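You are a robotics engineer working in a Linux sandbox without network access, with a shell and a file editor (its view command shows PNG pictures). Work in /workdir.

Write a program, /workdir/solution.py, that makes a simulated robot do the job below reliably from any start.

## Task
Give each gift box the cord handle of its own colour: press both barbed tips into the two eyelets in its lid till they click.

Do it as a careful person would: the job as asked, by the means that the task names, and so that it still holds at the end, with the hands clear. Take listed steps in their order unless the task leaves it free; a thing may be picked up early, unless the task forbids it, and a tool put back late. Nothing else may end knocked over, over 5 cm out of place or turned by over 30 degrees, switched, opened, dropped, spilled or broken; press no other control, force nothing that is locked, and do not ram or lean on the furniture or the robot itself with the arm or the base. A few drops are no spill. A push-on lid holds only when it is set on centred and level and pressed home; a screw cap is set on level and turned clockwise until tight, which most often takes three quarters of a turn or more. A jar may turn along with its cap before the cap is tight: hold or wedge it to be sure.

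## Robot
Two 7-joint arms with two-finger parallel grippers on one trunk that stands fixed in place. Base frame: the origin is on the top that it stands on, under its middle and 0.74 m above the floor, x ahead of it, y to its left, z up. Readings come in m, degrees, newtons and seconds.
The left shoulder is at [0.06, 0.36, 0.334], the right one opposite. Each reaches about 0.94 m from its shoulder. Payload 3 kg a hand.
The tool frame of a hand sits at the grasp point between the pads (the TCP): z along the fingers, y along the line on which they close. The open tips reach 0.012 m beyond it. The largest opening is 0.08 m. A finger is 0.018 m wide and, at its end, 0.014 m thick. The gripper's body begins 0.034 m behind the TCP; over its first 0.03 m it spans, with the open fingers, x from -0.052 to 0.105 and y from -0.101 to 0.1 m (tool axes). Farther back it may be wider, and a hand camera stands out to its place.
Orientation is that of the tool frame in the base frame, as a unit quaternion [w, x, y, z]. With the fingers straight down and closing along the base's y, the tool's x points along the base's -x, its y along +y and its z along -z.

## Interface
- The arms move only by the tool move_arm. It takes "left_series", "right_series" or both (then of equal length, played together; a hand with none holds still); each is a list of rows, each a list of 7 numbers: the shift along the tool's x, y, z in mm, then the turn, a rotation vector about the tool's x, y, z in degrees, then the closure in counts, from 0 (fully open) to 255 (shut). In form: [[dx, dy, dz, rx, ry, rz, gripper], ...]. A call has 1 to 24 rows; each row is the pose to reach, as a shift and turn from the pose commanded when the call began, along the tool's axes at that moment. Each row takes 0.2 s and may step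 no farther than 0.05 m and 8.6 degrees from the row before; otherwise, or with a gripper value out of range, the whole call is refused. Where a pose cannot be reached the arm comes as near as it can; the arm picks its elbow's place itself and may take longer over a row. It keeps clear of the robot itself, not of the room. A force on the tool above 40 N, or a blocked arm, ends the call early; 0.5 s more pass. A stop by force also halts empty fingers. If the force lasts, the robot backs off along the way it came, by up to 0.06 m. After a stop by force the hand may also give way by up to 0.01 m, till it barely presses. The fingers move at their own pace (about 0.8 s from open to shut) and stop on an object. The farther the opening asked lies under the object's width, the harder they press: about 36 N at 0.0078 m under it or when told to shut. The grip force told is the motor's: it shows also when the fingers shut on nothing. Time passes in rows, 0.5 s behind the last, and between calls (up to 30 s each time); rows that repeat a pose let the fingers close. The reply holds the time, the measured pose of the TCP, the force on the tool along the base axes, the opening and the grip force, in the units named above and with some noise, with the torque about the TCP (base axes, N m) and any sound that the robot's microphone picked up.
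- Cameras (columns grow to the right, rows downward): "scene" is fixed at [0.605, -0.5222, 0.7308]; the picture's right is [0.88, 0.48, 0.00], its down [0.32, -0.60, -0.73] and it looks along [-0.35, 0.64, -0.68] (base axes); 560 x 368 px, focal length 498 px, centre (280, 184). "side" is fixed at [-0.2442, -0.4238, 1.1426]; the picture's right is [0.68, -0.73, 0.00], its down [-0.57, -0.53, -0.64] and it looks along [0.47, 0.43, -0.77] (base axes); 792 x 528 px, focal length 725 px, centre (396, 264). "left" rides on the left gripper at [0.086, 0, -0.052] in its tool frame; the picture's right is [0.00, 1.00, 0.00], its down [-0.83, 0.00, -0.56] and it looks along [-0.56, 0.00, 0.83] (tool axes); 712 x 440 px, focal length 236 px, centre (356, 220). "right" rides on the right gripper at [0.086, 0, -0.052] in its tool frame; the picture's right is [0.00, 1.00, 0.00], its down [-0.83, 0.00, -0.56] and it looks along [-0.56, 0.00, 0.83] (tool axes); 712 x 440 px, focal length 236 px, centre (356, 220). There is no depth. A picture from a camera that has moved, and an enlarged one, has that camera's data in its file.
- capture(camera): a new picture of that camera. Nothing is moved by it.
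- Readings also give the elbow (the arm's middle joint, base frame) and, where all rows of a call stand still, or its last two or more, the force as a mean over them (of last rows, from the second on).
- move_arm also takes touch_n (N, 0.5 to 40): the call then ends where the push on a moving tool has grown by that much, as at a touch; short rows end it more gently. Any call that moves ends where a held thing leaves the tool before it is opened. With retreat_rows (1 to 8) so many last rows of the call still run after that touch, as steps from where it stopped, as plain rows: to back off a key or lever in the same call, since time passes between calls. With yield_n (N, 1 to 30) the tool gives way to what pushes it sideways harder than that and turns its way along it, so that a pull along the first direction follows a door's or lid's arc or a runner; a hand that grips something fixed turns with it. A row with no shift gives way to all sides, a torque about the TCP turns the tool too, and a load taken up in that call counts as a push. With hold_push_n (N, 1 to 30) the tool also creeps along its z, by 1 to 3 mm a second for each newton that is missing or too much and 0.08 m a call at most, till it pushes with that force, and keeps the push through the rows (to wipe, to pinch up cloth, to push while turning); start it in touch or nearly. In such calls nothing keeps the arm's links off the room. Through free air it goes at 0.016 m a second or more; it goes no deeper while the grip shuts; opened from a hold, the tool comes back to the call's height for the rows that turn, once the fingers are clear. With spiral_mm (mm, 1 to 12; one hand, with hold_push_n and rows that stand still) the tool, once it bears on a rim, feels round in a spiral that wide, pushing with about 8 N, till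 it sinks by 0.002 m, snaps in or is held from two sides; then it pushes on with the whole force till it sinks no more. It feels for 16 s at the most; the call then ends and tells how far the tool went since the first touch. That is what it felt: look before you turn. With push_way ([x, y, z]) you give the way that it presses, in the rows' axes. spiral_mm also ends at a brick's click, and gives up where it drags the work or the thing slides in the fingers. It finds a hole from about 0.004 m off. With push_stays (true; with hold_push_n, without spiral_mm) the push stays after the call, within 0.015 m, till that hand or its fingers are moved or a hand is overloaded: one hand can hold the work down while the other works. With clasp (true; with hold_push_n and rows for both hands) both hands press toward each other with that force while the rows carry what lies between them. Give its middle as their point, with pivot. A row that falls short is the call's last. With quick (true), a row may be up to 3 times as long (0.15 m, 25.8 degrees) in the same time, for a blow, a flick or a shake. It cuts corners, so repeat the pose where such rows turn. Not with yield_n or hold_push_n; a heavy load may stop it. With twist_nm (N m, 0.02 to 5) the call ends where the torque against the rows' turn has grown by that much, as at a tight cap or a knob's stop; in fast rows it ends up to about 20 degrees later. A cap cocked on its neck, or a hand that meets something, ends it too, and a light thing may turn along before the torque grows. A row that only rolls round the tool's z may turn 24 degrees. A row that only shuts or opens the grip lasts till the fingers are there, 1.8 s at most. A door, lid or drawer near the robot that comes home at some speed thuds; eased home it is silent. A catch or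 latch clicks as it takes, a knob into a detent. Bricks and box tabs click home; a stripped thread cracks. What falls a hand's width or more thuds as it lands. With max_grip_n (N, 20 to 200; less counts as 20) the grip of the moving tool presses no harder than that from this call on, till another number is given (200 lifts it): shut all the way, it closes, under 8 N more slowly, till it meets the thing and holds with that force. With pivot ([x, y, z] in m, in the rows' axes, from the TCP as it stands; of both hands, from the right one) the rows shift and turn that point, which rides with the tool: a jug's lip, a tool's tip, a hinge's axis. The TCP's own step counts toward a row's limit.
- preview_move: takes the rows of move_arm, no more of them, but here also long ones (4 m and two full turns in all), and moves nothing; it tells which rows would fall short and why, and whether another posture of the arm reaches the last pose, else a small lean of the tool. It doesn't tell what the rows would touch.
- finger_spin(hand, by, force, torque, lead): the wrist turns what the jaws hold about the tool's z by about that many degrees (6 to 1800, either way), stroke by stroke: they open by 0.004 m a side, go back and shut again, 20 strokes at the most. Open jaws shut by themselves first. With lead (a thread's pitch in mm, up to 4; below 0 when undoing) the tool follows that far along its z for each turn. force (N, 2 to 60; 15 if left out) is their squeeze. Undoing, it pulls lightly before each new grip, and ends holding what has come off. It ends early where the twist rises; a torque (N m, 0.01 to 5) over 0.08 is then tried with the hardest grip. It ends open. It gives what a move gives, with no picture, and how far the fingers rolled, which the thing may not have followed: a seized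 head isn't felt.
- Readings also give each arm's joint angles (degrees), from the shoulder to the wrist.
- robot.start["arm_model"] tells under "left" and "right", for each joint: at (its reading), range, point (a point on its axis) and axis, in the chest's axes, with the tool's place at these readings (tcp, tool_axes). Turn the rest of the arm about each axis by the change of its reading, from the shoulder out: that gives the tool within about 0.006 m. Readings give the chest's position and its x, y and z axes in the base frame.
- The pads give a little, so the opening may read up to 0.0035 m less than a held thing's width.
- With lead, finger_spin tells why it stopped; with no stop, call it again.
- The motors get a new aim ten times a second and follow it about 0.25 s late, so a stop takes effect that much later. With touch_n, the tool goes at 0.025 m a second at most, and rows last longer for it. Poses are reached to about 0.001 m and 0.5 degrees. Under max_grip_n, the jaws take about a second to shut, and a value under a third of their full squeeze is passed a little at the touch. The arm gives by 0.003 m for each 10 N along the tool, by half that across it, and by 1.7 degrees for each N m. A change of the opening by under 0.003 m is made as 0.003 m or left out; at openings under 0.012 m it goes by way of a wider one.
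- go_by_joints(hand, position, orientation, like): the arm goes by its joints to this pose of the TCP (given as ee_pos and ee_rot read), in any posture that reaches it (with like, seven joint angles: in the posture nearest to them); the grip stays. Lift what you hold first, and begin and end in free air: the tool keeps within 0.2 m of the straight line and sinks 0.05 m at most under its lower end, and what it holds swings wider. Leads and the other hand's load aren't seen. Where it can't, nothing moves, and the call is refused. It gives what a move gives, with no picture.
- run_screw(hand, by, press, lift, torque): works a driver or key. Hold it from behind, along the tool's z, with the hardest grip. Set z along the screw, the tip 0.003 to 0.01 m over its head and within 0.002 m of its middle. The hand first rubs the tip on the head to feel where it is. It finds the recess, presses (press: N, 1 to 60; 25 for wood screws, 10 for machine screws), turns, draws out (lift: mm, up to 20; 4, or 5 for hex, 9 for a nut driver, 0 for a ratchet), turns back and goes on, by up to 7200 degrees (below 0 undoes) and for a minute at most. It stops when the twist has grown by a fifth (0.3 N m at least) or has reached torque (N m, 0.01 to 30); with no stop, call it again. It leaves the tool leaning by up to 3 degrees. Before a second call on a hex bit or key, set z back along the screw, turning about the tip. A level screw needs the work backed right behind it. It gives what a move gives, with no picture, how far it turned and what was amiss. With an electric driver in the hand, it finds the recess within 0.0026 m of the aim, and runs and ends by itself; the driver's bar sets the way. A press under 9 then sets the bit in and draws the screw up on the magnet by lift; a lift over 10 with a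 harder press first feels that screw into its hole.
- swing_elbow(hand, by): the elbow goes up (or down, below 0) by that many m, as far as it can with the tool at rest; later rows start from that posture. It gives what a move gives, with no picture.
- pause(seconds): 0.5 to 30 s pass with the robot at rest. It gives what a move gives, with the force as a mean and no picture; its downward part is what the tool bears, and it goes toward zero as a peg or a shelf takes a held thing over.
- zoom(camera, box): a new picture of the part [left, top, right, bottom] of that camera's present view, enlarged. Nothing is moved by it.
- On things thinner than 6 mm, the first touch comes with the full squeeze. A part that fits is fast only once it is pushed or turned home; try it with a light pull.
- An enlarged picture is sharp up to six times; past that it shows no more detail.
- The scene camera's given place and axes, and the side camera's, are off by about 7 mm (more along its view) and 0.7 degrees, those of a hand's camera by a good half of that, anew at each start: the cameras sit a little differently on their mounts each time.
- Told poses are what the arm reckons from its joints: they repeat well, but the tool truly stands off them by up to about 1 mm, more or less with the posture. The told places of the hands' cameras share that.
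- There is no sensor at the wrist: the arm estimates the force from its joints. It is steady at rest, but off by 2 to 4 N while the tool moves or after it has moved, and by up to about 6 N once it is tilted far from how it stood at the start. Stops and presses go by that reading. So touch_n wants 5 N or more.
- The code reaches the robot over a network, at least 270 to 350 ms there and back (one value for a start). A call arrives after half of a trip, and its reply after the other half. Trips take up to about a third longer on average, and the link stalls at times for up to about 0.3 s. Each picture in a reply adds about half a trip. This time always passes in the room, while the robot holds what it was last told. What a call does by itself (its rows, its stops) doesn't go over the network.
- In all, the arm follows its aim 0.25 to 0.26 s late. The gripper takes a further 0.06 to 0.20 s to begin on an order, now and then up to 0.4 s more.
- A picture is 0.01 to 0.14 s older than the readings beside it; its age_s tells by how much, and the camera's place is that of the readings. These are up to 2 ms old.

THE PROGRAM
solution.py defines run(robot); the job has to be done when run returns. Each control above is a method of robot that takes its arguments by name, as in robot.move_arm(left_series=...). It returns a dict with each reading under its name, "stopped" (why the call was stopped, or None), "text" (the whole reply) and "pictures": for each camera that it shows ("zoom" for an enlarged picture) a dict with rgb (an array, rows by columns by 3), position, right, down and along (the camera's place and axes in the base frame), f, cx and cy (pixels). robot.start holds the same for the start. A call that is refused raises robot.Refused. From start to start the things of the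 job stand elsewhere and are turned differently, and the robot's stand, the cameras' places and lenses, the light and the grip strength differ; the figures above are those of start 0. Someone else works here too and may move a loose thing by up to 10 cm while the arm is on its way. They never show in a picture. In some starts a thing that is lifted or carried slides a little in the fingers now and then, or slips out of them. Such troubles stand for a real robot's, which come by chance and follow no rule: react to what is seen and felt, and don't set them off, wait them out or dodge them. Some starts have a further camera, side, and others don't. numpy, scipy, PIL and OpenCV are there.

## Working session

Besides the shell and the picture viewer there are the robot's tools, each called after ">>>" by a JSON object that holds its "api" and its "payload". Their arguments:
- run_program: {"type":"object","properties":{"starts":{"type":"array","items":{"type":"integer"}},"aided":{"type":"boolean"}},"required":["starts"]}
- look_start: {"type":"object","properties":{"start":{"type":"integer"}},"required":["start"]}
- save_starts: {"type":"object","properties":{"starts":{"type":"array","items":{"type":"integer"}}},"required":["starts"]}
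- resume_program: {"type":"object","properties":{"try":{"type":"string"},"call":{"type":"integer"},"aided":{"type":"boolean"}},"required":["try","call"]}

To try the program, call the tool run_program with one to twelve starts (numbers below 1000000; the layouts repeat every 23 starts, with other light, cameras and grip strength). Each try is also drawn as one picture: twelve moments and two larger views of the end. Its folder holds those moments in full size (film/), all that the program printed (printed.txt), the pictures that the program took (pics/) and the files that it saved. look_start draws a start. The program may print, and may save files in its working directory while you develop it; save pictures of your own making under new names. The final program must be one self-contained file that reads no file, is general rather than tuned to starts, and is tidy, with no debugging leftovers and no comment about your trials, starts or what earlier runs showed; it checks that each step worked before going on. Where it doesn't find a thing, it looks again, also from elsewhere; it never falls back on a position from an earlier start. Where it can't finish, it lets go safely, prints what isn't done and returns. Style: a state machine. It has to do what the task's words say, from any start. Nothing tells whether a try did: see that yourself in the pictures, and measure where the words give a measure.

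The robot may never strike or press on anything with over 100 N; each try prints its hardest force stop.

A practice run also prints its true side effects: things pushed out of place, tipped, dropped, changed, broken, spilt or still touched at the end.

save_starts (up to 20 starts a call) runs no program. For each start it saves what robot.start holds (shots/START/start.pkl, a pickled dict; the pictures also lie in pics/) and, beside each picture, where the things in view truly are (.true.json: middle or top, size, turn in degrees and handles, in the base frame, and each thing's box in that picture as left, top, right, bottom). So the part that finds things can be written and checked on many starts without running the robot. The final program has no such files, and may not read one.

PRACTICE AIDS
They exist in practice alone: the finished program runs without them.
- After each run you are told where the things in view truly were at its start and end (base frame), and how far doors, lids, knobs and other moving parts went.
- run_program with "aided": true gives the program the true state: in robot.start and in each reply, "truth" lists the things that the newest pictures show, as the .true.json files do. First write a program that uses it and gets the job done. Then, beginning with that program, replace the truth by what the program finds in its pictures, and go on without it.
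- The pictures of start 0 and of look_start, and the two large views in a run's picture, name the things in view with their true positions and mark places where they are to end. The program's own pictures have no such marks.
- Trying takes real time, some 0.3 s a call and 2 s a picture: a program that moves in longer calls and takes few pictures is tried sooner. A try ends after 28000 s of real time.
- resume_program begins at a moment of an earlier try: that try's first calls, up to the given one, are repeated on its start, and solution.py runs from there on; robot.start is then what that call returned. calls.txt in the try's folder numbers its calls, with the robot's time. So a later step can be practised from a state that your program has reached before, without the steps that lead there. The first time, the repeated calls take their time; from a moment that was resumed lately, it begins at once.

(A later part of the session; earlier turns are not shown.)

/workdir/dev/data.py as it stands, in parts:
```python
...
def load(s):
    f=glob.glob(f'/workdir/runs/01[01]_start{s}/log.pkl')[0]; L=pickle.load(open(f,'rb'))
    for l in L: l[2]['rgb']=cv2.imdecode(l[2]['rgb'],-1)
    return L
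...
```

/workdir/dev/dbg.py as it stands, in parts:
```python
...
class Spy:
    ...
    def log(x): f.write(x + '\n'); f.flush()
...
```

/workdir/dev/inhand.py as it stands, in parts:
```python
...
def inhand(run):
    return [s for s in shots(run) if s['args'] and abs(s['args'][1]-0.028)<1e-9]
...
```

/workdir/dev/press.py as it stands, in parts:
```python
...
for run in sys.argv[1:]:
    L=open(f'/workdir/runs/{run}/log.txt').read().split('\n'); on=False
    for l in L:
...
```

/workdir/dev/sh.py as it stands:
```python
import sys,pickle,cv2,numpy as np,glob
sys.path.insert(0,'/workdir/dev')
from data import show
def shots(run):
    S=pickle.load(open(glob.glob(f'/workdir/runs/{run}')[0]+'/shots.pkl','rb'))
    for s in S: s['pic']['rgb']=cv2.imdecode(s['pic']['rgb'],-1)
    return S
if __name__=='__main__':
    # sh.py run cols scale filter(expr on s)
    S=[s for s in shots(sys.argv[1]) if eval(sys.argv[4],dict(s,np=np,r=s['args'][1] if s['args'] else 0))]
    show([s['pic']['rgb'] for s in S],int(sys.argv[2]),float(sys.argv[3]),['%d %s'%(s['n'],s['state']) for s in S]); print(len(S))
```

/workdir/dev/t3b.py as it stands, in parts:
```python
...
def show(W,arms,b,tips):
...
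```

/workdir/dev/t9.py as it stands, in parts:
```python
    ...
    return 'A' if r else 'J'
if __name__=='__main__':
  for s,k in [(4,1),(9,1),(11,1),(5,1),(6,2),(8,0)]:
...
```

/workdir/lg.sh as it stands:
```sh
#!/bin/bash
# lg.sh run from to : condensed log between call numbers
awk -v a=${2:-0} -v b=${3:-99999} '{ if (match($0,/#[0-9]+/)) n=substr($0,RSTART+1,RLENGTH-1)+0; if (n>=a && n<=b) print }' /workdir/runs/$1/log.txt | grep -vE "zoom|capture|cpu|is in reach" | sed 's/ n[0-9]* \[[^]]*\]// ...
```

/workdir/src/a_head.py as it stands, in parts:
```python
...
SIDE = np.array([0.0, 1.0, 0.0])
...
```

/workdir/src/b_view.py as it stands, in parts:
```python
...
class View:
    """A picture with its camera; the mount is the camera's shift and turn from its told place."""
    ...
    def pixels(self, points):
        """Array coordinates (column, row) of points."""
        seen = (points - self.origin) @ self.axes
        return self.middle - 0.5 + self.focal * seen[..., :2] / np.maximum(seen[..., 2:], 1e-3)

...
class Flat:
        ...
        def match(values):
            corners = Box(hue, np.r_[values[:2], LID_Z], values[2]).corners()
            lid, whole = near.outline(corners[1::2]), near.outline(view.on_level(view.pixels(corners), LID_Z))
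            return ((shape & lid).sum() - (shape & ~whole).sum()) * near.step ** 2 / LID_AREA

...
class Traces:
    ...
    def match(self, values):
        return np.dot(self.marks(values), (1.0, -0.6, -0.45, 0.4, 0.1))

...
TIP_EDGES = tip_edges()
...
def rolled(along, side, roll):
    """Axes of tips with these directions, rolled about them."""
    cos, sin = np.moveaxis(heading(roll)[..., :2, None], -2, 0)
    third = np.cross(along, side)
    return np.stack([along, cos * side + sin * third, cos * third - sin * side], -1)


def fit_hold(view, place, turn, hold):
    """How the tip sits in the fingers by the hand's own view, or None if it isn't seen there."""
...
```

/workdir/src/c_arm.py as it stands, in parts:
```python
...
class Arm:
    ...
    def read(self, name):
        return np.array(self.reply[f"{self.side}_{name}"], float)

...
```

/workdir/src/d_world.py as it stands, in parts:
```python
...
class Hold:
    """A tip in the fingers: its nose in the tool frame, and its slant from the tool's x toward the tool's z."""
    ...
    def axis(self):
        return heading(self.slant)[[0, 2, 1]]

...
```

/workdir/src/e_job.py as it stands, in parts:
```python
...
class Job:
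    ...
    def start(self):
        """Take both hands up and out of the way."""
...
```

View /tmp/m.png

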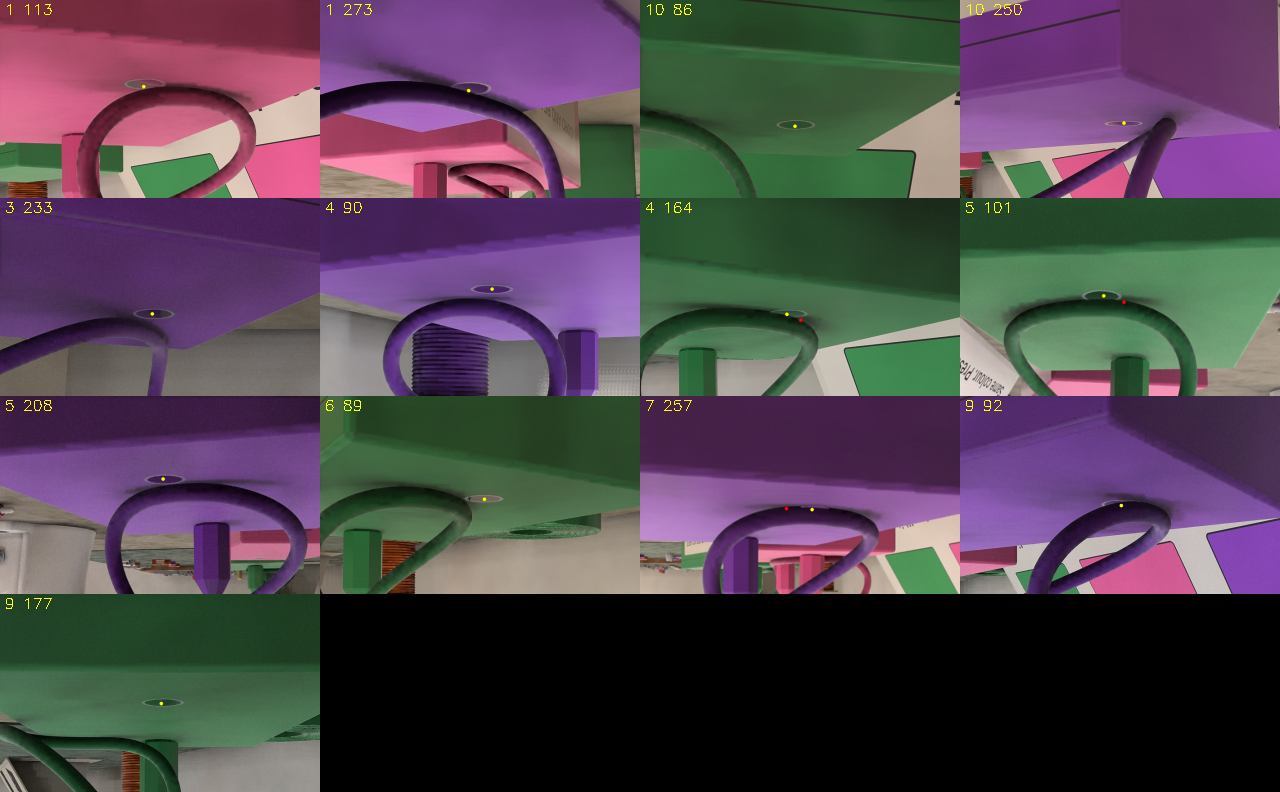

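```bash
cd /workdir; python - <<'E'
import sys,re,glob,pickle; import numpy as np
for run in ('020_start3','020_start4','020_start8','020_start10'):
    S=pickle.load(open(f'/workdir/runs/{run}/shots.pkl','rb')); hist={}
    for s in S:
        for t in s['truth'] or []:
            if t['name'].endswith('tip') and 0.06<t['centre'][2]<0.075 and t['tilt']<15:
                k=(t['name'][:3],round(t['centre'][1]/0.02))
                v=(t['centre'][2],t['tilt'])
                if not hist.get(k) or hist[k][-1][1]!=v: hist.setdefault(k,[]).append((s['n'],v))
    print(run); [print('  ',k,v) for k,v in hist.items()]
print([t for t in S[-1]['truth'] if t['name'].endswith('tip')][:1])
E
./lg.sh 020_start3 234 256 150
```

```text
020_start3
   ('pin', 0) [(64, (0.066, 1)), (99, (0.066, 0))]
   ('pin', 3) [(99, (0.066, 1))]
   ('gre', -12) [(134, (0.068, 1))]
   ('gre', -8) [(172, (0.066, 1))]
   ('pur', 10) [(211, (0.067, 0))]
   ('pur', 13) [(245, (0.071, 2))]
020_start4
   ('pur', 6) [(67, (0.066, 0))]
   ('pur', 3) [(104, (0.066, 0))]
   ('gre', -13) [(141, (0.066, 2)), (159, (0.066, 1))]
   ('gre', -10) [(213, (0.068, 1))]
   ('pin', -6) [(259, (0.067, 1)), (281, (0.067, 0))]
020_start8
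   ('gre', -4) [(68, (0.066, 1))]
   ('gre', -1) [(111, (0.066, 1))]
   ('pur', 11) [(231, (0.066, 1)), (308, (0.066, 0))]
   ('pur', 14) [(300, (0.071, 0)), (308, (0.07, 0)), (319, (0.066, 1))]
   ('pin', 2) [(371, (0.067, 1))]
020_start10
   ('gre', -12) [(64, (0.066, 1))]
   ('gre', -8) [(100, (0.066, 1))]
   ('pin', -4) [(136, (0.066, 2)), (159, (0.066, 1))]
   ('pin', 0) [(173, (0.067, 2))]
   ('pur', 8) [(207, (0.071, 1)), (215, (0.07, 0)), (226, (0.066, 2))]
[{'name': 'purple cord tip', 'centre': [0.429, 0.15, 0.066], 'size': [0.013, 0.013, 0.036], 'yaw': 153.0, 'tilt': 2, 'foot_top_z': [0.048, 0.084]}]
 #234 360.7 move_arm r -> [0.445 0.2625 0.0956] F [ 1.9 -1.1 2.1] w 0.0110 q [ 96. 55. -40. 95. -33. 27. 103.]
 hold [16.8587 0.069 28.2921] 42.0 -> [16.2956 -0.4109 27.678 ] 41.7
press @360.7 #235
 #236 363.0 move_arm r -> [0.4444 0.2627 0.0897] F [-0.4 -2.5 2.7] w 0.0110 q [ 96. 55. -40. 95. -33. 26. 103.]
 #237 364.2 move_arm r -> [0.4444 0.2628 0.0893] F [-1.7 -2.3 6.7] w 0.0110 q [ 97. 56. -40. 95. -33. 26. 104.]
 #238 365.4 move_arm r -> [0.4445 0.2628 0.0876] F [-2.7 -3.4 7. ] w 0.0110 q [ 96. 56. -40. 95. -33. 26. 104.]
 #239 366.5 move_arm r -> [0.4446 0.2629 0.0853] F [-1.8 -3. 7.8] w 0.0110 q [ 96. 56. -40. 95. -33. 26. 104.]
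 #240 367.7 move_arm r -> [0.4447 0.2629 0.0848] F [-2.3 -4.2 11.3] w 0.0110 q [ 96. 56. -40. 94. -33. 26. 104.]
 #241 368.9 move_arm r -> [0.4447 0.2629 0.0841] F [-3.6 -6.6 17.3] w 0.0110 q [ 97. 56. -40. 94. -33. 26. 104.]
 #242 370.1 move_arm r -> [0.4449 0.2631 0.0838] F [-4.3 -7.5 22.7] w 0.0110 q [ 97. 57. -40. 94. -33. 26. 104.]
 #243 371.2 move_arm r -> [0.445 0.263 0.0838] F [-0.2 -2.1 5.2] w 0.0110 q [ 96. 56. -40. 94. -33. 26. 104.]
reseat @371.2 #243
 #244 372.8 move_arm r -> [0.4449 0.263 0.0828] F [ 1.7 -1.7 3.4] w 0.0182 q [ 96. 57. -40. 94. -33. 26. 104.]
 hold [16.2956 -0.4109 27.678 ] 41.7 -> [15.2998 -0.1409 26.3373] 41.5
 #246 374.9 move_arm r -> [0.4449 0.2629 0.0842] F [ 3.6 -2.2 0.8] w 0.0182 q [ 96. 56. -40. 94. -33. 26. 104.]
 #247 376.5 move_arm r -> [0.445 0.2629 0.0843] F [ 3.2 -2.5 1.6] w 0.0110 q [ 96. 56. -40. 94. -33. 26. 104.]
press @376.5 #247
 #248 377.6 move_arm r -> [0.445 0.263 0.0838] F [ 1.2 -6.4 12.7] w 0.0110 q [ 96. 56. -40. 94. -33. 26. 104.]
 #249 378.9 move_arm r -> [0.445 0.2629 0.0831] F [ 0.6 -7.2 14.5] w 0.0110 q [ 96. 56. -40. 94. -33. 26. 104.]
 #250 380.0 move_arm r -> [0.4449 0.2629 0.079 ] F [ 0. -5.2 12. ] w 0.0110 q [ 96. 57. -40. 94. -33. 26. 104.] <heard: snap>
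 #251 381.2 move_arm r -> [0.4449 0.2628 0.079 ] F [ 1.6 -2.1 4.7] w 0.0110 q [ 96. 57. -40. 94. -33. 26. 104.]
let_go @381.2 #251
 #252 383.0 move_arm r -> [0.4447 0.263 0.0785] F [ 2.2 -1.2 3.6] w 0.0281 q [ 96. 57. -40. 94. -33. 26. 104.]
 #253 385.0 move_arm r -> [0.4004 0.2631 0.1432] F [ 0. -2. -1.2] w 0.0281 q [103. 47. -42. 101. -34. 31. 104.]
 #254 386.2 move_arm r -> [0.4001 0.2627 0.2004] F [ 0.9 -1.8 1.3] w 0.0281 q [105. 40. -43. 102. -35. 35. 100.]
survey @386.2 #254
 boxes -81 [0.442 0.2291] 69.8 [1 1] m0; -24 [0.4146 0.0383] 60.5 [1 1] m0; 132 [ 0.4248 -0.1952] 86.5 [1 1] m0
 tips -81 [0.246 0.216] 173 s1.22 c0
finish @386.2 #254
 #255 390.2 go_by_joints r -> [ 0.2991 -0.3602 0.6853] F [ 3.1 -0.7 0.1] w 0.0281 q [ 0. -40. -0. 100. -0. 120. 0.]
```

```bash
cd /workdir; cat > dev/odd.py <<'E'
"""odd.py run pattern : print the log of the states that match a pattern of state letters"""
import sys,re
short = dict(survey='S', choose='c', approach='a', grasp='g', carry='C', locate_eyelet='l', line_up='u', aim='m', reseat='X', put_away='A', press='P', lay_down='L', regrip='R', let_go='o', finish='F', drag='D', shake_off='H', pinch='p')
def blocks(run):
    out=[]
    for l in open(f'/workdir/runs/{run}/log.txt').read().split('\n'):
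        if re.match(r'[a-z_]+ @',l): out.append([short.get(l.split()[0],'?'),[l]])
        elif out: out[-1][1].append(l)
    return out
if __name__=='__main__':
  for run in sys.argv[2:]:
    Bk=blocks(run); seq=''.join(b[0] for b in Bk)
    for m in re.finditer(sys.argv[1],seq):
        print('==',run,m.start(),m.group())
        a,b=m.span(1) if m.groups() else m.span()
        for blk in Bk[a:b]:
            for l in blk[1]:
                if re.search('zoom|capture|cpu|is in reach',l): continue
                l=re.sub(r' n\d+ \[[^]]*\]','',l); l=re.sub(r'like \[[^]]*\]','',l); l=re.sub(' +',' ',l).replace('move_arm','mv').replace('go_by_joints','gj')
                print(l[:230])
E
python dev/odd.py '(ca)[oc]' 020_start2 020_start8 020_start9 020_start31
```

```text
== 020_start2 14 cao
choose @112.0 #67
 plan right hue 133 cost -0.7 first [ 0.354 -0.283 0.14 32.956 -43. ] last [ 0.354 -0.283 0.016 32.956 -43. ] about 
approach @112.0 #67
 #68 120.4 gj r -> [ 0.3546 -0.2822 0.1397] F [ 0.9 -2.7 0.5] w 0.0275 q [ 27. 5. -7. 144. -8. 73. -8.]
 #70 121.8 mv r -> [ 0.3544 -0.2833 0.1264] F [ 0.4 -3.4 0.6] w 0.0275 q [ 27. 7. -7. 145. -9. 70. -7.]
== 020_start8 49 cao
choose @365.7 #231
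 plan right hue -78 cost 1.2 first [ 0.189 0.211 0.14 8.778 -43. ] last [ 0.189 0.211 0.016 8.778 -43. ] about 
approach @365.7 #231
 #232 373.5 gj r -> [0.1886 0.2111 0.1403] F [-0.4 -0.7 1.4] w 0.0281 q [ 20. 52. 55. 102. -3. 66. 64.]
 #234 374.8 mv r -> [0.1893 0.2114 0.1259] F [-0.1 -0.4 3. ] w 0.0281 q [ 21. 52. 54. 102. -3. 65. 64.]
== 020_start9 24 cac
choose @170.7 #106
 plan right hue 135 cost 5.2 first [ 0.217 0.111 0.34 150.488 -36. ] last [ 0.217 0.111 0.016 150.488 -36. ] about 
approach @170.7 #106
 #107 179.3 gj l -> [0.2991 0.3598 0.6859] F [ 0.6 -0.7 1.6] w 0.0280 q [ 0. -40. 0. 100. -0. 120. -0.]
 #108 182.6 gj r -> [0.2166 0.1116 0.3396] F [-2.3 -0.3 1.5] w 0.0275 q [ 75. -1. 8. 120. -33. 79. -55.]
 #109 182.6 preview_move r right hand would fall short: row 1, 2, 3 (row 1: the arm would meet the other arm; short by 0.064 m and 0.0 degrees; another posture of the arm reaches the last pose)
== 020_start31 14 cao
choose @116.3 #67
 plan right hue 131 cost 0.0 first [ 0.191 -0.134 0.14 10.508 -43. ] last [ 0.191 -0.134 0.016 10.508 -43. ] about 
approach @116.3 #67
 #68 127.2 gj r -> [ 0.1912 -0.1337 0.1404] F [-1.6 -0.2 0.7] w 0.0284 q [ 97. -8. -53. 158. 20. 64. 21.]
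 #70 128.6 mv r -> [ 0.1922 -0.1336 0.1258] F [-1.6 -1. 1.5] w 0.0284 q [ 98. -3. -53. 158. 24. 63. 17.]
== 020_start31 18 cao
choose @135.1 #76
 plan left hue 131 cost 0.6 first [ 0.191 -0.134 0.14 10.254 -43. ] last [ 0.191 -0.134 0.016 10.254 -43. ] about 
approach @135.1 #76
 #77 146.2 gj r -> [ 0.3006 -0.3592 0.6856] F [ 0.2 -0.9 -1.1] w 0.0284 q [ 0. -40. 0. 100. 0. 120. 0.]
 #78 148.9 gj l -> [ 0.1909 -0.1342 0.1399] F [ 0.3 -0.2 -0.3] w 0.0284 q [ 59. 20. 5. 125. 47. 60. 40.]
 #80 150.4 mv l -> [ 0.192 -0.1334 0.1264] F [-0.2 -1.2 -1.1] w 0.0284 q [ 59. 22. 5. 125. 47. 59. 39.]
```

```bash
cd /workdir; python dev/odd.py '(Sca)?gCLo' 020_start5 | head -5 >/dev/null; python dev/odd.py 'ScagCLo' 020_start5 020_start8 020_start31 | grep -vE "^ #.* mv |^(approach|grasp|let_go)" | cut -c1-200
```

```text
== 020_start5 59 ScagCLo
survey @356.1 #221
 #222 361.6 gj l -> [ 0.363 -0.0001 0.4218] F [0.2 0.5 0.3] w 0.0278 q [ 37. -7. 7. 112. 14. 90. 41.]
 boxes -82 [0.317 0.1266] 92.9 [1 1] m0; -24 [ 0.3469 -0.0477] 74.3 [0 0] m0; 133 [ 0.3336 -0.2055] 96.7 [1 1] m1
 tips -24 [ 0.105 -0.104] 2 s1.15 c0; -24 [ 0.107 -0.163] 3 s1.10 c0
choose @361.6 #223
 plan left hue -24 cost 11.5 first [ 0.086 -0.105 0.34 2.22 -42. ] last [ 0.086 -0.105 0.016 2.22 -42. ] about 
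 #224 368.4 gj l -> [ 0.0859 -0.1048 0.34 ] F [ 0.2 -1. 1.4] w 0.0278 q [ 69. -8. 3. 130. 42. 76. 57.]
 hold [-29.2972 0. -13.477 ] -138.2 -> [-29.0679 1.1175 -13.116 ] -138.4
carry @379.9 #234
 hold [-29.0679 1.1175 -13.116 ] -138.4 -> [-28.9249 0.9746 -12.8636] -138.5
 plan left hue -24 cost 11.5 first [ 0.086 -0.105 0.34 2.22 -42. ] last [ 0.086 -0.105 0.016 2.22 -42. ] about 
lay_down @383.6 #236
 #237 389.8 gj l -> [0.1642 0.1826 0.3201] F [-0.2 -0.4 1.3] w 0.0118 q [-11. -55. 40. 156. 36. 116. 5.]
 plan left hue -24 cost 21.7 first [ 0.164 0.182 0.32 0. -41.548] last [ 0.302 0.319 0.14 0. -41.548] about 
== 020_start5 66 ScagCLo
survey @401.5 #243
 #244 405.2 gj l -> [ 0.3636 -0.0002 0.4215] F [-0.5 -0.2 0.5] w 0.0278 q [ 42. -7. 2. 112. 14. 90. 42.]
 boxes -82 [0.317 0.1266] 92.9 [1 1] m0; -24 [ 0.3471 -0.0481] 74.2 [0 0] m1; 133 [ 0.3336 -0.2055] 96.7 [1 1] m1
 tips -24 [0.14 0.169] -120 s1.08 c0; -24 [0.279 0.318] -0 s1.02 c0
choose @405.2 #245
 plan right hue -24 cost 7.1 first [ 0.26 0.318 0.34 179.927 24. ] last [ 0.26 0.318 0.016 179.927 24. ] about 
 #246 412.8 gj l -> [0.3004 0.3604 0.6856] F [0.9 0. 1. ] w 0.0278 q [ 0. -40. 0. 100. -0. 120. 0.]
 #247 416.4 gj r -> [0.2603 0.3181 0.3394] F [-0.4 -1.2 -0.2] w 0.0278 q [ 44. 42. 39. 65. -2. 86. -104.]
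 hold [31.9874 -0. -4.1787] -24.0 -> [31.3409 0.165 -4.1092] -24.0
carry @427.2 #257
 hold [31.3409 0.165 -4.1092] -24.0 -> [30.6073 -0.0741 -4.2517] -24.0
 plan right hue -24 cost 7.1 first [ 0.26 0.318 0.34 179.927 24. ] last [ 0.26 0.318 0.016 179.927 24. ] about 
lay_down @431.0 #259
 #260 441.1 gj r -> [0.2981 0.276 0.3198] F [-0.3 -2.7 0.9] w 0.0111 q [ 11. 27. 62. 110. -23. 36. -8.]
 plan right hue -24 cost 24.2 first [ 0.298 0.276 0.32 450. 24. ] last [ 0.16 0.153 0.14 450. 24. ] about 
== 020_start8 52 ScagCLo
survey @378.7 #238
 #239 381.5 gj r -> [ 0.479 -0.0084 0.6151] F [0. 0. 1.] w 0.0281 q [ 3. -11. 32. 92. 8. 80. 53.]
 #240 383.6 gj r -> [0.3631 0.0001 0.4214] F [0. 0.2 2. ] w 0.0281 q [ 43. -8. 1. 112. 14. 90. 42.]
 boxes -78 [0.3513 0.2502] 84.3 [1 0] m3; -22 [0.3451 0.0855] 90.3 [0 0] m0; 130 [ 0.327 -0.055] 93.4 [1 1] m0
 tips -78 [0.17 0.208] -169 s1.23 c0; -22 [0.196 0.002] 29 s1.19 c0; -22 [ 0.17 -0.058] 19 s1.15 c0
choose @383.6 #241
 plan left hue -78 cost 3.3 first [ 0.189 0.211 0.14 10.589 0. ] last [ 0.189 0.211 0.013 10.589 0. ] about 
 #242 390.5 gj r -> [ 0.2993 -0.3603 0.6859] F [0.5 0.7 1.3] w 0.0281 q [ -0. -40. 0. 100. 0. 120. 0.]
 #243 393.4 gj l -> [ 0.3023 -0.1907 0.4608] F [1.3 1.5 0. ] w 0.0283 q [ -9. -28. 63. 124. 77. 47. -43.]
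 #244 396.2 gj l -> [0.1892 0.2118 0.1402] F [0.5 0.8 0.1] w 0.0283 q [-66. 16. 125. 164. 152. -28. -84.]
 hold [31.1418 0. 7.2533] -0.1 -> [30.1784 -1.095 6.2404] -0.1
carry @406.5 #254
 hold [30.1784 -1.095 6.2404] -0.1 -> [30.4841 -0.4425 6.5525] -0.3
 plan left hue -78 cost 3.3 first [ 0.189 0.211 0.14 10.589 0. ] last [ 0.189 0.211 0.013 10.589 0. ] about 
lay_down @410.3 #256
 #257 413.2 gj l -> [0.189 0.2101 0.1399] F [-0.1 1.5 -0.7] w 0.0117 q [-62. 16. 123. 164. 150. -29. -82.]
 plan left hue -78 cost 41.0 first [0.189 0.21 0.14 9.641 0.085] last [0.189 0.21 0.124 9.641 0.085] about 
== 020_start31 87 ScagCLo
survey @579.7 #346
 #347 585.8 gj r -> [0.363 0.0002 0.4218] F [-0.4 0.1 -1.9] w 0.0284 q [ 85. -10. -39. 112. 9. 89. 47.]
 boxes -76 [0.3514 0.251 ] 84.3 [1 0] m1; -22 [0.3472 0.0878] 90.4 [1 1] m3; 131 [ 0.326 -0.0534] 93.9 [1 1] m3
 tips -76 [0.207 0.153] -162 s1.25 c1
choose @585.8 #348
 plan right hue -76 cost 12.0 first [ 0.225 0.159 0.14 17.658 0. ] last [ 0.225 0.159 0.013 17.658 0. ] about 
 #349 589.3 gj r -> [0.2254 0.159 0.1399] F [ 0.7 0.7 -1.9] w 0.0284 q [ 71. 16. 1. 129. -1. 35. 55.]
 hold [30.4528 0. 7.3895] -0.2 -> [29.9729 0.5775 7.1586] -0.2
carry @598.8 #359
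 hold [29.9729 0.5775 7.1586] -0.2 -> [29.805 0.5107 7.1408] -0.2
 plan right hue -76 cost 12.0 first [ 0.225 0.159 0.14 17.658 0. ] last [ 0.225 0.159 0.013 17.658 0. ] about 
lay_down @601.3 #361
 #362 604.6 gj r -> [0.2069 0.1848 0.1197] F [ 1.6 0.3 -1.9] w 0.0112 q [ 76. 21. -1. 124. 0. 34. 80.]
 plan right hue -76 cost 25.6 first [ 0.207 0.185 0.12 355. 0.206] last [ 0.207 0.185 0.14 355. 0.206] about 
```

```bash
cd /workdir; python dev/odd.py 'g(CC|CluC[AL]?)' 020_start8 020_start31 | cut -c1-200; for s in 1 2 3 4 5 6 7 8 9 10 11 31; do python dev/inhand.py 020_start$s | tr -s '. ' ' ' ; done
```

```text
== 020_start8 16 gCC
carry @141.3 #80
 #81 143.9 mv l -> [ 0.1757 -0.1148 0.1299] F [ 0.8 0.6 -1.7] w 0.0117 q [ 90. 25. -26. 121. 47. 74. 26.]
 hold [15.5952 -0.57 27.6985] 42.7 -> [15.3812 -0.7124 27.2882] 42.5
 #83 147.5 gj l -> [ 0.2457 -0.0671 0.1704] F [ 0.6 2.1 -0.9] w 0.0112 q [133. 17. -66. 134. 17. 54. 61.]
 #84 149.6 gj l -> [ 0.3159 -0.0186 0.1698] F [-1.1 1.4 -0.4] w 0.0112 q [157. 44. -84. 152. -11. 18. 97.]
 #85 149.6 preview_move l left hand would fall short: row 2 (row 2: the arm would meet the robot's body; short by 0.01 m and 0.0 degrees; another posture of the arm reaches the last pose)
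 plan left hue 130 cost 1.8 first [ 0.316 -0.019 0.17 10. 47.473] last [ 0.272 -0.027 0.144 10. 47.473] about 1
carry @149.6 #85
 hold [15.3812 -0.7124 27.2882] 42.5 -> [15.8955 -0.7114 27.5455] 42.2
 #87 gj REFUSED it found no way there; nothing moved
 #88 155.1 gj l -> [0.3231 0.002 0.1702] F [-0.4 1.9 0.6] w 0.0112 q [156. 35. -87. 153. 65. 21. -12.]
 #89 158.6 gj l -> [ 0.3212 -0.009 0.1709] F [ 0.8 1.3 -0.2] w 0.0112 q [ 155. 32. -90. 154. 142. 30. -118.]
 plan left hue 130 cost 2.6 first [ 0.321 -0.009 0.171 -60. 47.785] last [ 0.299 0.029 0.144 -60. 47.785] about 1
== 020_start8 31 gCluCA
carry @255.3 #165
 #166 259.1 mv r -> [0.1795 0.0805 0.3402] F [0.8 0.3 1. ] w 0.0109 q [ 54. -4. 5. 124. 36. 86. 48.]
 hold [19.1216 1.1925 31.4688] 42.4 -> [19.5452 0.9525 32.0464] 42.6
 #168 263.5 gj r -> [0.1762 0.1219 0.354 ] F [-0.2 1. 0.2] w 0.0109 q [ 35. -2. 37. 116. 13. 80. 25.]
 #169 265.5 gj r -> [0.1717 0.1633 0.3468] F [1. 0.1 1.6] w 0.0109 q [ 11. 6. 70. 112. -9. 75. 1.]
 #170 267.6 gj r -> [0.1677 0.2041 0.3199] F [0.6 0.1 0.7] w 0.0109 q [ -6. 37. 93. 120. -35. 56. -23.]
 plan right hue -78 cost 6.8 first [ 0.167 0.204 0.32 125. 12.387] last [ 0.314 0.17 0.15 50. 47.387] about 0
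locate_eyelet @267.6 #171
 hold [19.5452 0.9525 32.0464] 42.6 -> None
 #174 271.0 mv r -> [0.166 0.2039 0.2446] F [-0.6 1.1 1.7] w 0.0109 q [ -2. 40. 83. 126. -41. 42. -22.]
 #175 273.0 mv r -> [0.2227 0.2038 0.1706] F [ 0.8 -0.6 1.9] w 0.0109 q [ 15. 29. 49. 132. -57. 3. 17.]
 #177 276.2 mv r -> [0.3415 0.2066 0.1252] F [ 0.2 -0.6 2.8] w 0.0109 q [101. 40. -38. 132. -4. -29. 34.]
 boxes -78 [0.3519 0.2502] 84.4 [0 0] m1; -22 [0.3447 0.0841] 90.1 [0 0] m0; 130 [ 0.327 -0.055] 93.4 [1 1] m0
line_up @276.2 #177
 hold [19.5452 0.9525 32.0464] 42.6 -> None
 boxes -78 [0.3521 0.25 ] 84.4 [0 0] m1; -22 [0.3447 0.0841] 90.1 [0 0] m0; 130 [ 0.327 -0.055] 93.4 [1 1] m0
carry @276.2 #179
 #180 280.0 mv r -> [0.3414 0.2047 0.3384] F [-1.7 -0.9 0.8] w 0.0109 q [141. 14. -78. 134. 1. -3. 19.]
 hold [19.5452 0.9525 32.0464] 42.6 -> None
 plan right hue -78 cost 6.8 first [ 0.167 0.204 0.32 125. 12.387] last [ 0.314 0.17 0.15 50. 47.387] about 0
put_away @280.0 #181
 #182 285.1 gj r -> [0.3091 0.251 0.3497] F [ 0. -0.1 0.8] w 0.0109 q [ 99. 15. -35. 102. 16. 54. 40.]
 #183 287.3 gj r -> [0.2751 0.2979 0.3206] F [ 2.2 1.2 -0.2] w 0.0109 q [58. 42. 5. 62. 34. 98. 60.]
 #185 291.7 mv r -> [0.1863 0.1593 0.0415] F [0. 0.9 0.1] w 0.0109 q [ 60. 37. 6. 114. 41. 58. 34.]
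 #186 293.5 mv r -> [0.1839 0.1586 0.0184] F [-0.5 -0.2 3.2] w 0.0109 q [ 60. 40. 7. 113. 43. 55. 32.]
== 020_start31 28 gCC
carry @194.6 #108
 #109 197.1 mv l -> [ 0.2846 -0.2256 0.1306] F [ 1.7 -1.9 -2.3] w 0.0112 q [ 51. 28. 14. 118. 69. 33. 58.]
 hold [15.1484 0.0375 26.611 ] 43.0 -> [15.3134 0.555 26.9054] 42.8
 #111 201.1 gj l -> [ 0.3001 -0.1225 0.1702] F [-0.8 -0.7 -0.4] w 0.0112 q [109. 14. -44. 135. 30. 27. 77.]
 #112 gj REFUSED it found no way there; nothing moved
 #113 203.1 gj l -> [ 0.3048 -0.0489 0.1158] F [ 0.5 -1.3 0.5] w 0.0112 q [133. 29. -64. 144. 9. 23. 87.]
 #114 204.8 gj l -> [ 0.3152 -0.0198 0.1702] F [ 3.5 -0.2 2.8] w 0.0112 q [157. 45. -83. 152. -9. 19. 96.]
 #115 204.8 preview_move l left hand would fall short: row 2 (row 2: the arm would meet the robot's body; short by 0.009 m and 0.0 degrees; another posture of the arm reaches the last pose)
 plan left hue 131 cost 2.0 first [ 0.315 -0.02 0.17 10. 47.234] last [ 0.272 -0.028 0.144 10. 47.234] about 1
carry @204.8 #115
 hold [15.3134 0.555 26.9054] 42.8 -> [15.0246 -0.6688 26.137 ] 42.8
 #117 gj REFUSED it found no way there; nothing moved
 #118 210.4 gj l -> [ 0.3211 -0.0001 0.1688] F [ 1.2 -1.1 1.4] w 0.0112 q [156. 35. -86. 153. 65. 21. -12.]
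 #119 213.9 gj l -> [ 0.3201 -0.0095 0.1695] F [ 0.8 -0.3 0.6] w 0.0109 q [ 155. 33. -89. 153. 142. 29. -117.]
 plan left hue 131 cost 2.9 first [ 0.32 -0.01 0.169 -60. 47.234] last [ 0.298 0.029 0.143 -60. 47.234] about 1
== 020_start31 57 gCluCL
carry @405.3 #243
 #244 409.1 mv r -> [0.1785 0.08 0.3408] F [-2.1 -0.3 -0.8] w 0.0109 q [ 8. -6. 50. 124. 40. 88. 46.]
 hold [18.1381 1.395 30.0337] 42.8 -> [18.2727 1.14 30.19 ] 42.8
 #246 gj REFUSED it found no way there; nothing moved
 #247 414.2 gj r -> [0.1706 0.0794 0.3305] F [-1.1 -0.8 0.1] w 0.0109 q [ -1. -0. 65. 119. 27. 90. -12.]
 #248 gj REFUSED it found no way there; nothing moved
 #249 416.3 gj r -> [0.1697 0.0812 0.3355] F [-1.2 0.6 -0.4] w 0.0109 q [-10. 3. 77. 117. 20. 91. -41.]
 #250 418.0 gj r -> [0.1716 0.0835 0.3506] F [-0.8 0.2 -1.4] w 0.0109 q [-20. 6. 90. 115. 14. 92. -70.]
 #251 421.9 gj r -> [0.1653 0.0869 0.3201] F [ 0. -0.9 -1. ] w 0.0109 q [ -41. 14. 122. 127. -15. 74. -185.]
 plan right hue -22 cost 5.2 first [ 0.166 0.087 0.32 -85. 12.184] last [ 0.31 0.09 0.148 -50. 47.184] about 0
locate_eyelet @421.9 #252
 hold [18.2727 1.14 30.19 ] 42.8 -> None
 #256 429.3 mv r -> [0.3388 0.0575 0.1222] F [-0.2 0.5 -1. ] w 0.0109 q [ 12. 50. 65. 116. -74. 99. -197.]
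 boxes -76 [0.3513 0.2508] 84.3 [1 0] m1; -22 [0.3452 0.085 ] 90.4 [0 0] m1; 131 [ 0.326 -0.0534] 93.9 [1 1] m3
line_up @429.3 #256
 hold [18.2727 1.14 30.19 ] 42.8 -> None
 boxes -76 [0.3513 0.2508] 84.3 [1 0] m1; -22 [0.3455 0.0853] 90.4 [0 0] m1; 131 [ 0.326 -0.0534] 93.9 [1 1] m3
carry @429.3 #258
 #259 433.1 mv r -> [0.338 0.0577 0.3403] F [-0.4 0. -0.3] w 0.0109 q [ -2. 47. 94. 110. -69. 122. -208.]
 hold [18.2727 1.14 30.19 ] 42.8 -> [17.5845 0.6554 29.919 ] 43.0
 plan right hue -22 cost 5.2 first [ 0.166 0.087 0.32 -85. 12.184] last [ 0.31 0.09 0.148 -50. 47.184] about 0
lay_down @433.1 #260
 #261 446.0 gj r -> [ 0.2788 -0.0011 0.3504] F [-0.1 -0.1 -1.3] w 0.0109 q [ 19. 10. 61. 115. -41. 114. -115.]
 #262 449.2 gj r -> [ 0.2199 -0.0603 0.32 ] F [0. 1.1 0.7] w 0.0109 q [ 39. -10. 30. 131. -10. 99. -21.]
 #264 453.6 mv r -> [ 0.2209 -0.2188 0.0418] F [-0.5 0.9 0.4] w 0.0109 q [ 32. 13. 20. 162. -38. 51. -0.]
 #265 455.4 mv r -> [ 0.2216 -0.2176 0.0177] F [-2.4 0.1 0.2] w 0.0109 q [ 33. 19. 18. 159. -42. 49. 4.]
 plan right hue -22 cost 6.2 first [ 0.22 -0.06 0.32 450. -43.032] last [ 0.22 -0.221 0.14 450. -43. ] about 
020_start1 g40:-3,0,0 c42:-2,1,0 g51:-2,0,0 c103:2,0,0 l108:3,2,-1 l146:-2,0,1 
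020_start2 g99:-1,-2,-0 r124:-2,1,-0 
020_start3 c42:2,-0,0 l195:1,-2,-1 r245:-1,-2,2
020_start4 l85:0,2,-1 l120:-2,-0,0 g153:2,-1,0 c155:2,0,0 l159:2,-1,1 a187:-0,-2,2 g281:7,0,0 c283:-1,-2,6 l288:0,-3,-5 l292:0,-3,-5 a295:-0,-3,-5
020_start5 g234:-2,0,0 c236:-2,1,0 g257:-4,1,0 c259:-3,0,0 g279:-3,-0,0 c281:-2,1,1 g290:-2,1,0 
020_start6 
020_start7 g125:2,-1,0 c127:2,-0,0 l130:3,-0,0 g160:-3,1,0 c162:-2,2,0 g171:8,-0,-1 l177:2,-1,1 g208:-1,-2,0 
020_start8 g165:3,1,0 l178:0,-0,3 c181:-1,0,-3 l208:0,0,-7 l287:0,2,1 r300:-2,-1,0 c332:-0,3,0 g342:-2,-0,0 l352:-0,1,-3 l356:-1,1,-3 c385:1,2,0 
020_start9 c43:2,2,0 l48:-0,2,-1 g80:2,-0,0 l87:2,1,-1 g167:2,-1,0 c169:2,-1,0 l172:2,2,-1 g203:-2,0,0 l223:-0,2,0 c251:0,2,0 c262:3,0,0 l266:2,1,-1 l270:-0,2,-0 
020_start10 c113:2,0,0 l117:2,0,0 r207:-1,-2,-1 r215:-3,-1,0 
020_start11 g199:0,-2,-0 a212:0,2,1 g237:2,0,-0 
020_start31 g97:-3,-0,-0 c99:-3,0,0 g108:-2,0,0 l121:-0,2,-1 g243:2,-0,0 l257:-2,0,-2 g305:-3,0,0 g316:-2,-1,0 c318:-3,0,0 r338:-1,-3,1 g381:-2,-1,0 
```

```bash
cd /workdir; export OMP_NUM_THREADS=1; cat > dev/fh.py <<'E'
import sys,glob; sys.path.insert(0,'/workdir/dev')
from inhand import *
for f in('a_head','b_view','c_arm','d_world'): exec(open(f'/workdir/src/{f}.py').read())
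def draw(s,hold):
    v=View(s['pic'],s['mount']); im=s['pic']['rgb'].copy()
    ax=s['turn']@rolled(hold.axis[None],SIDE,np.zeros(1))[0]; P=s['place']+s['turn']@hold.nose+TIP_EDGES[:,:3]@ax.T
    for p in v.pixels(P): cv2.circle(im,(int(round(p[0])),int(round(p[1]))),1,(255,255,0),-1)
    return im
if __name__=='__main__':
    ims=[];lab=[]
    ft=fit_tip
    def spy(*a):
        r=ft(*a); print('   ',np.round(r[0],1),round(float(r[1]),3)); return r
    fit_tip=spy
    for run,ns in (('020_start8',(167,172,178,181)),('020_start31',(245,253,257,260)),('020_start4',(281,283,288,295))):
        for s in inhand(run):
            if s['n'] in ns:
                print(run,s['n']); h=fit_hold(View(s['pic'],s['mount']),s['place'],s['turn'],Hold(*s['hold']))
                ims.append(draw(s,h) if h else s['pic']['rgb']); lab.append('%s %d'%(run[9:],s['n']))
    show(ims,4,0.45,lab)
E
python dev/fh.py
```

```text
020_start8 167
    [-0.7 -0.2  0.   1.1 -2.9] 0.429
020_start8 172
    [ 0.6 -0.3  1.4  0.   5. ] 0.341
020_start8 178
    [ 0.1 -1.1  0.  -1.6  0. ] 0.386
020_start8 181
    [ 0.8 -0.5  1.9  0.   0. ] 0.345
020_start31 245
    [-0.2 -0.3  0.   0.  -5. ] 0.408
020_start31 253
    [ 0.9 -0.8 -0.1  1.1 -2. ] 0.371
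020_start31 257
    [ 1.7 -0.5  2.2  2.8 -5. ] 0.386
020_start31 260
    [ 0.7 -0.5  1.4  1.1 -0.9] 0.406
020_start4 281
    [-6.7  1.   1.9 -5.5  8.1] 0.416
020_start4 283
    [ 1.2 -0.5  1.7  0.  12.2] 0.428
020_start4 288
    [-1.1 -0.4  1.6 -0.1  5.2] 0.39
020_start4 295
    [-0.6 -0.2  3.3 -2.8  7.2] 0.373
```

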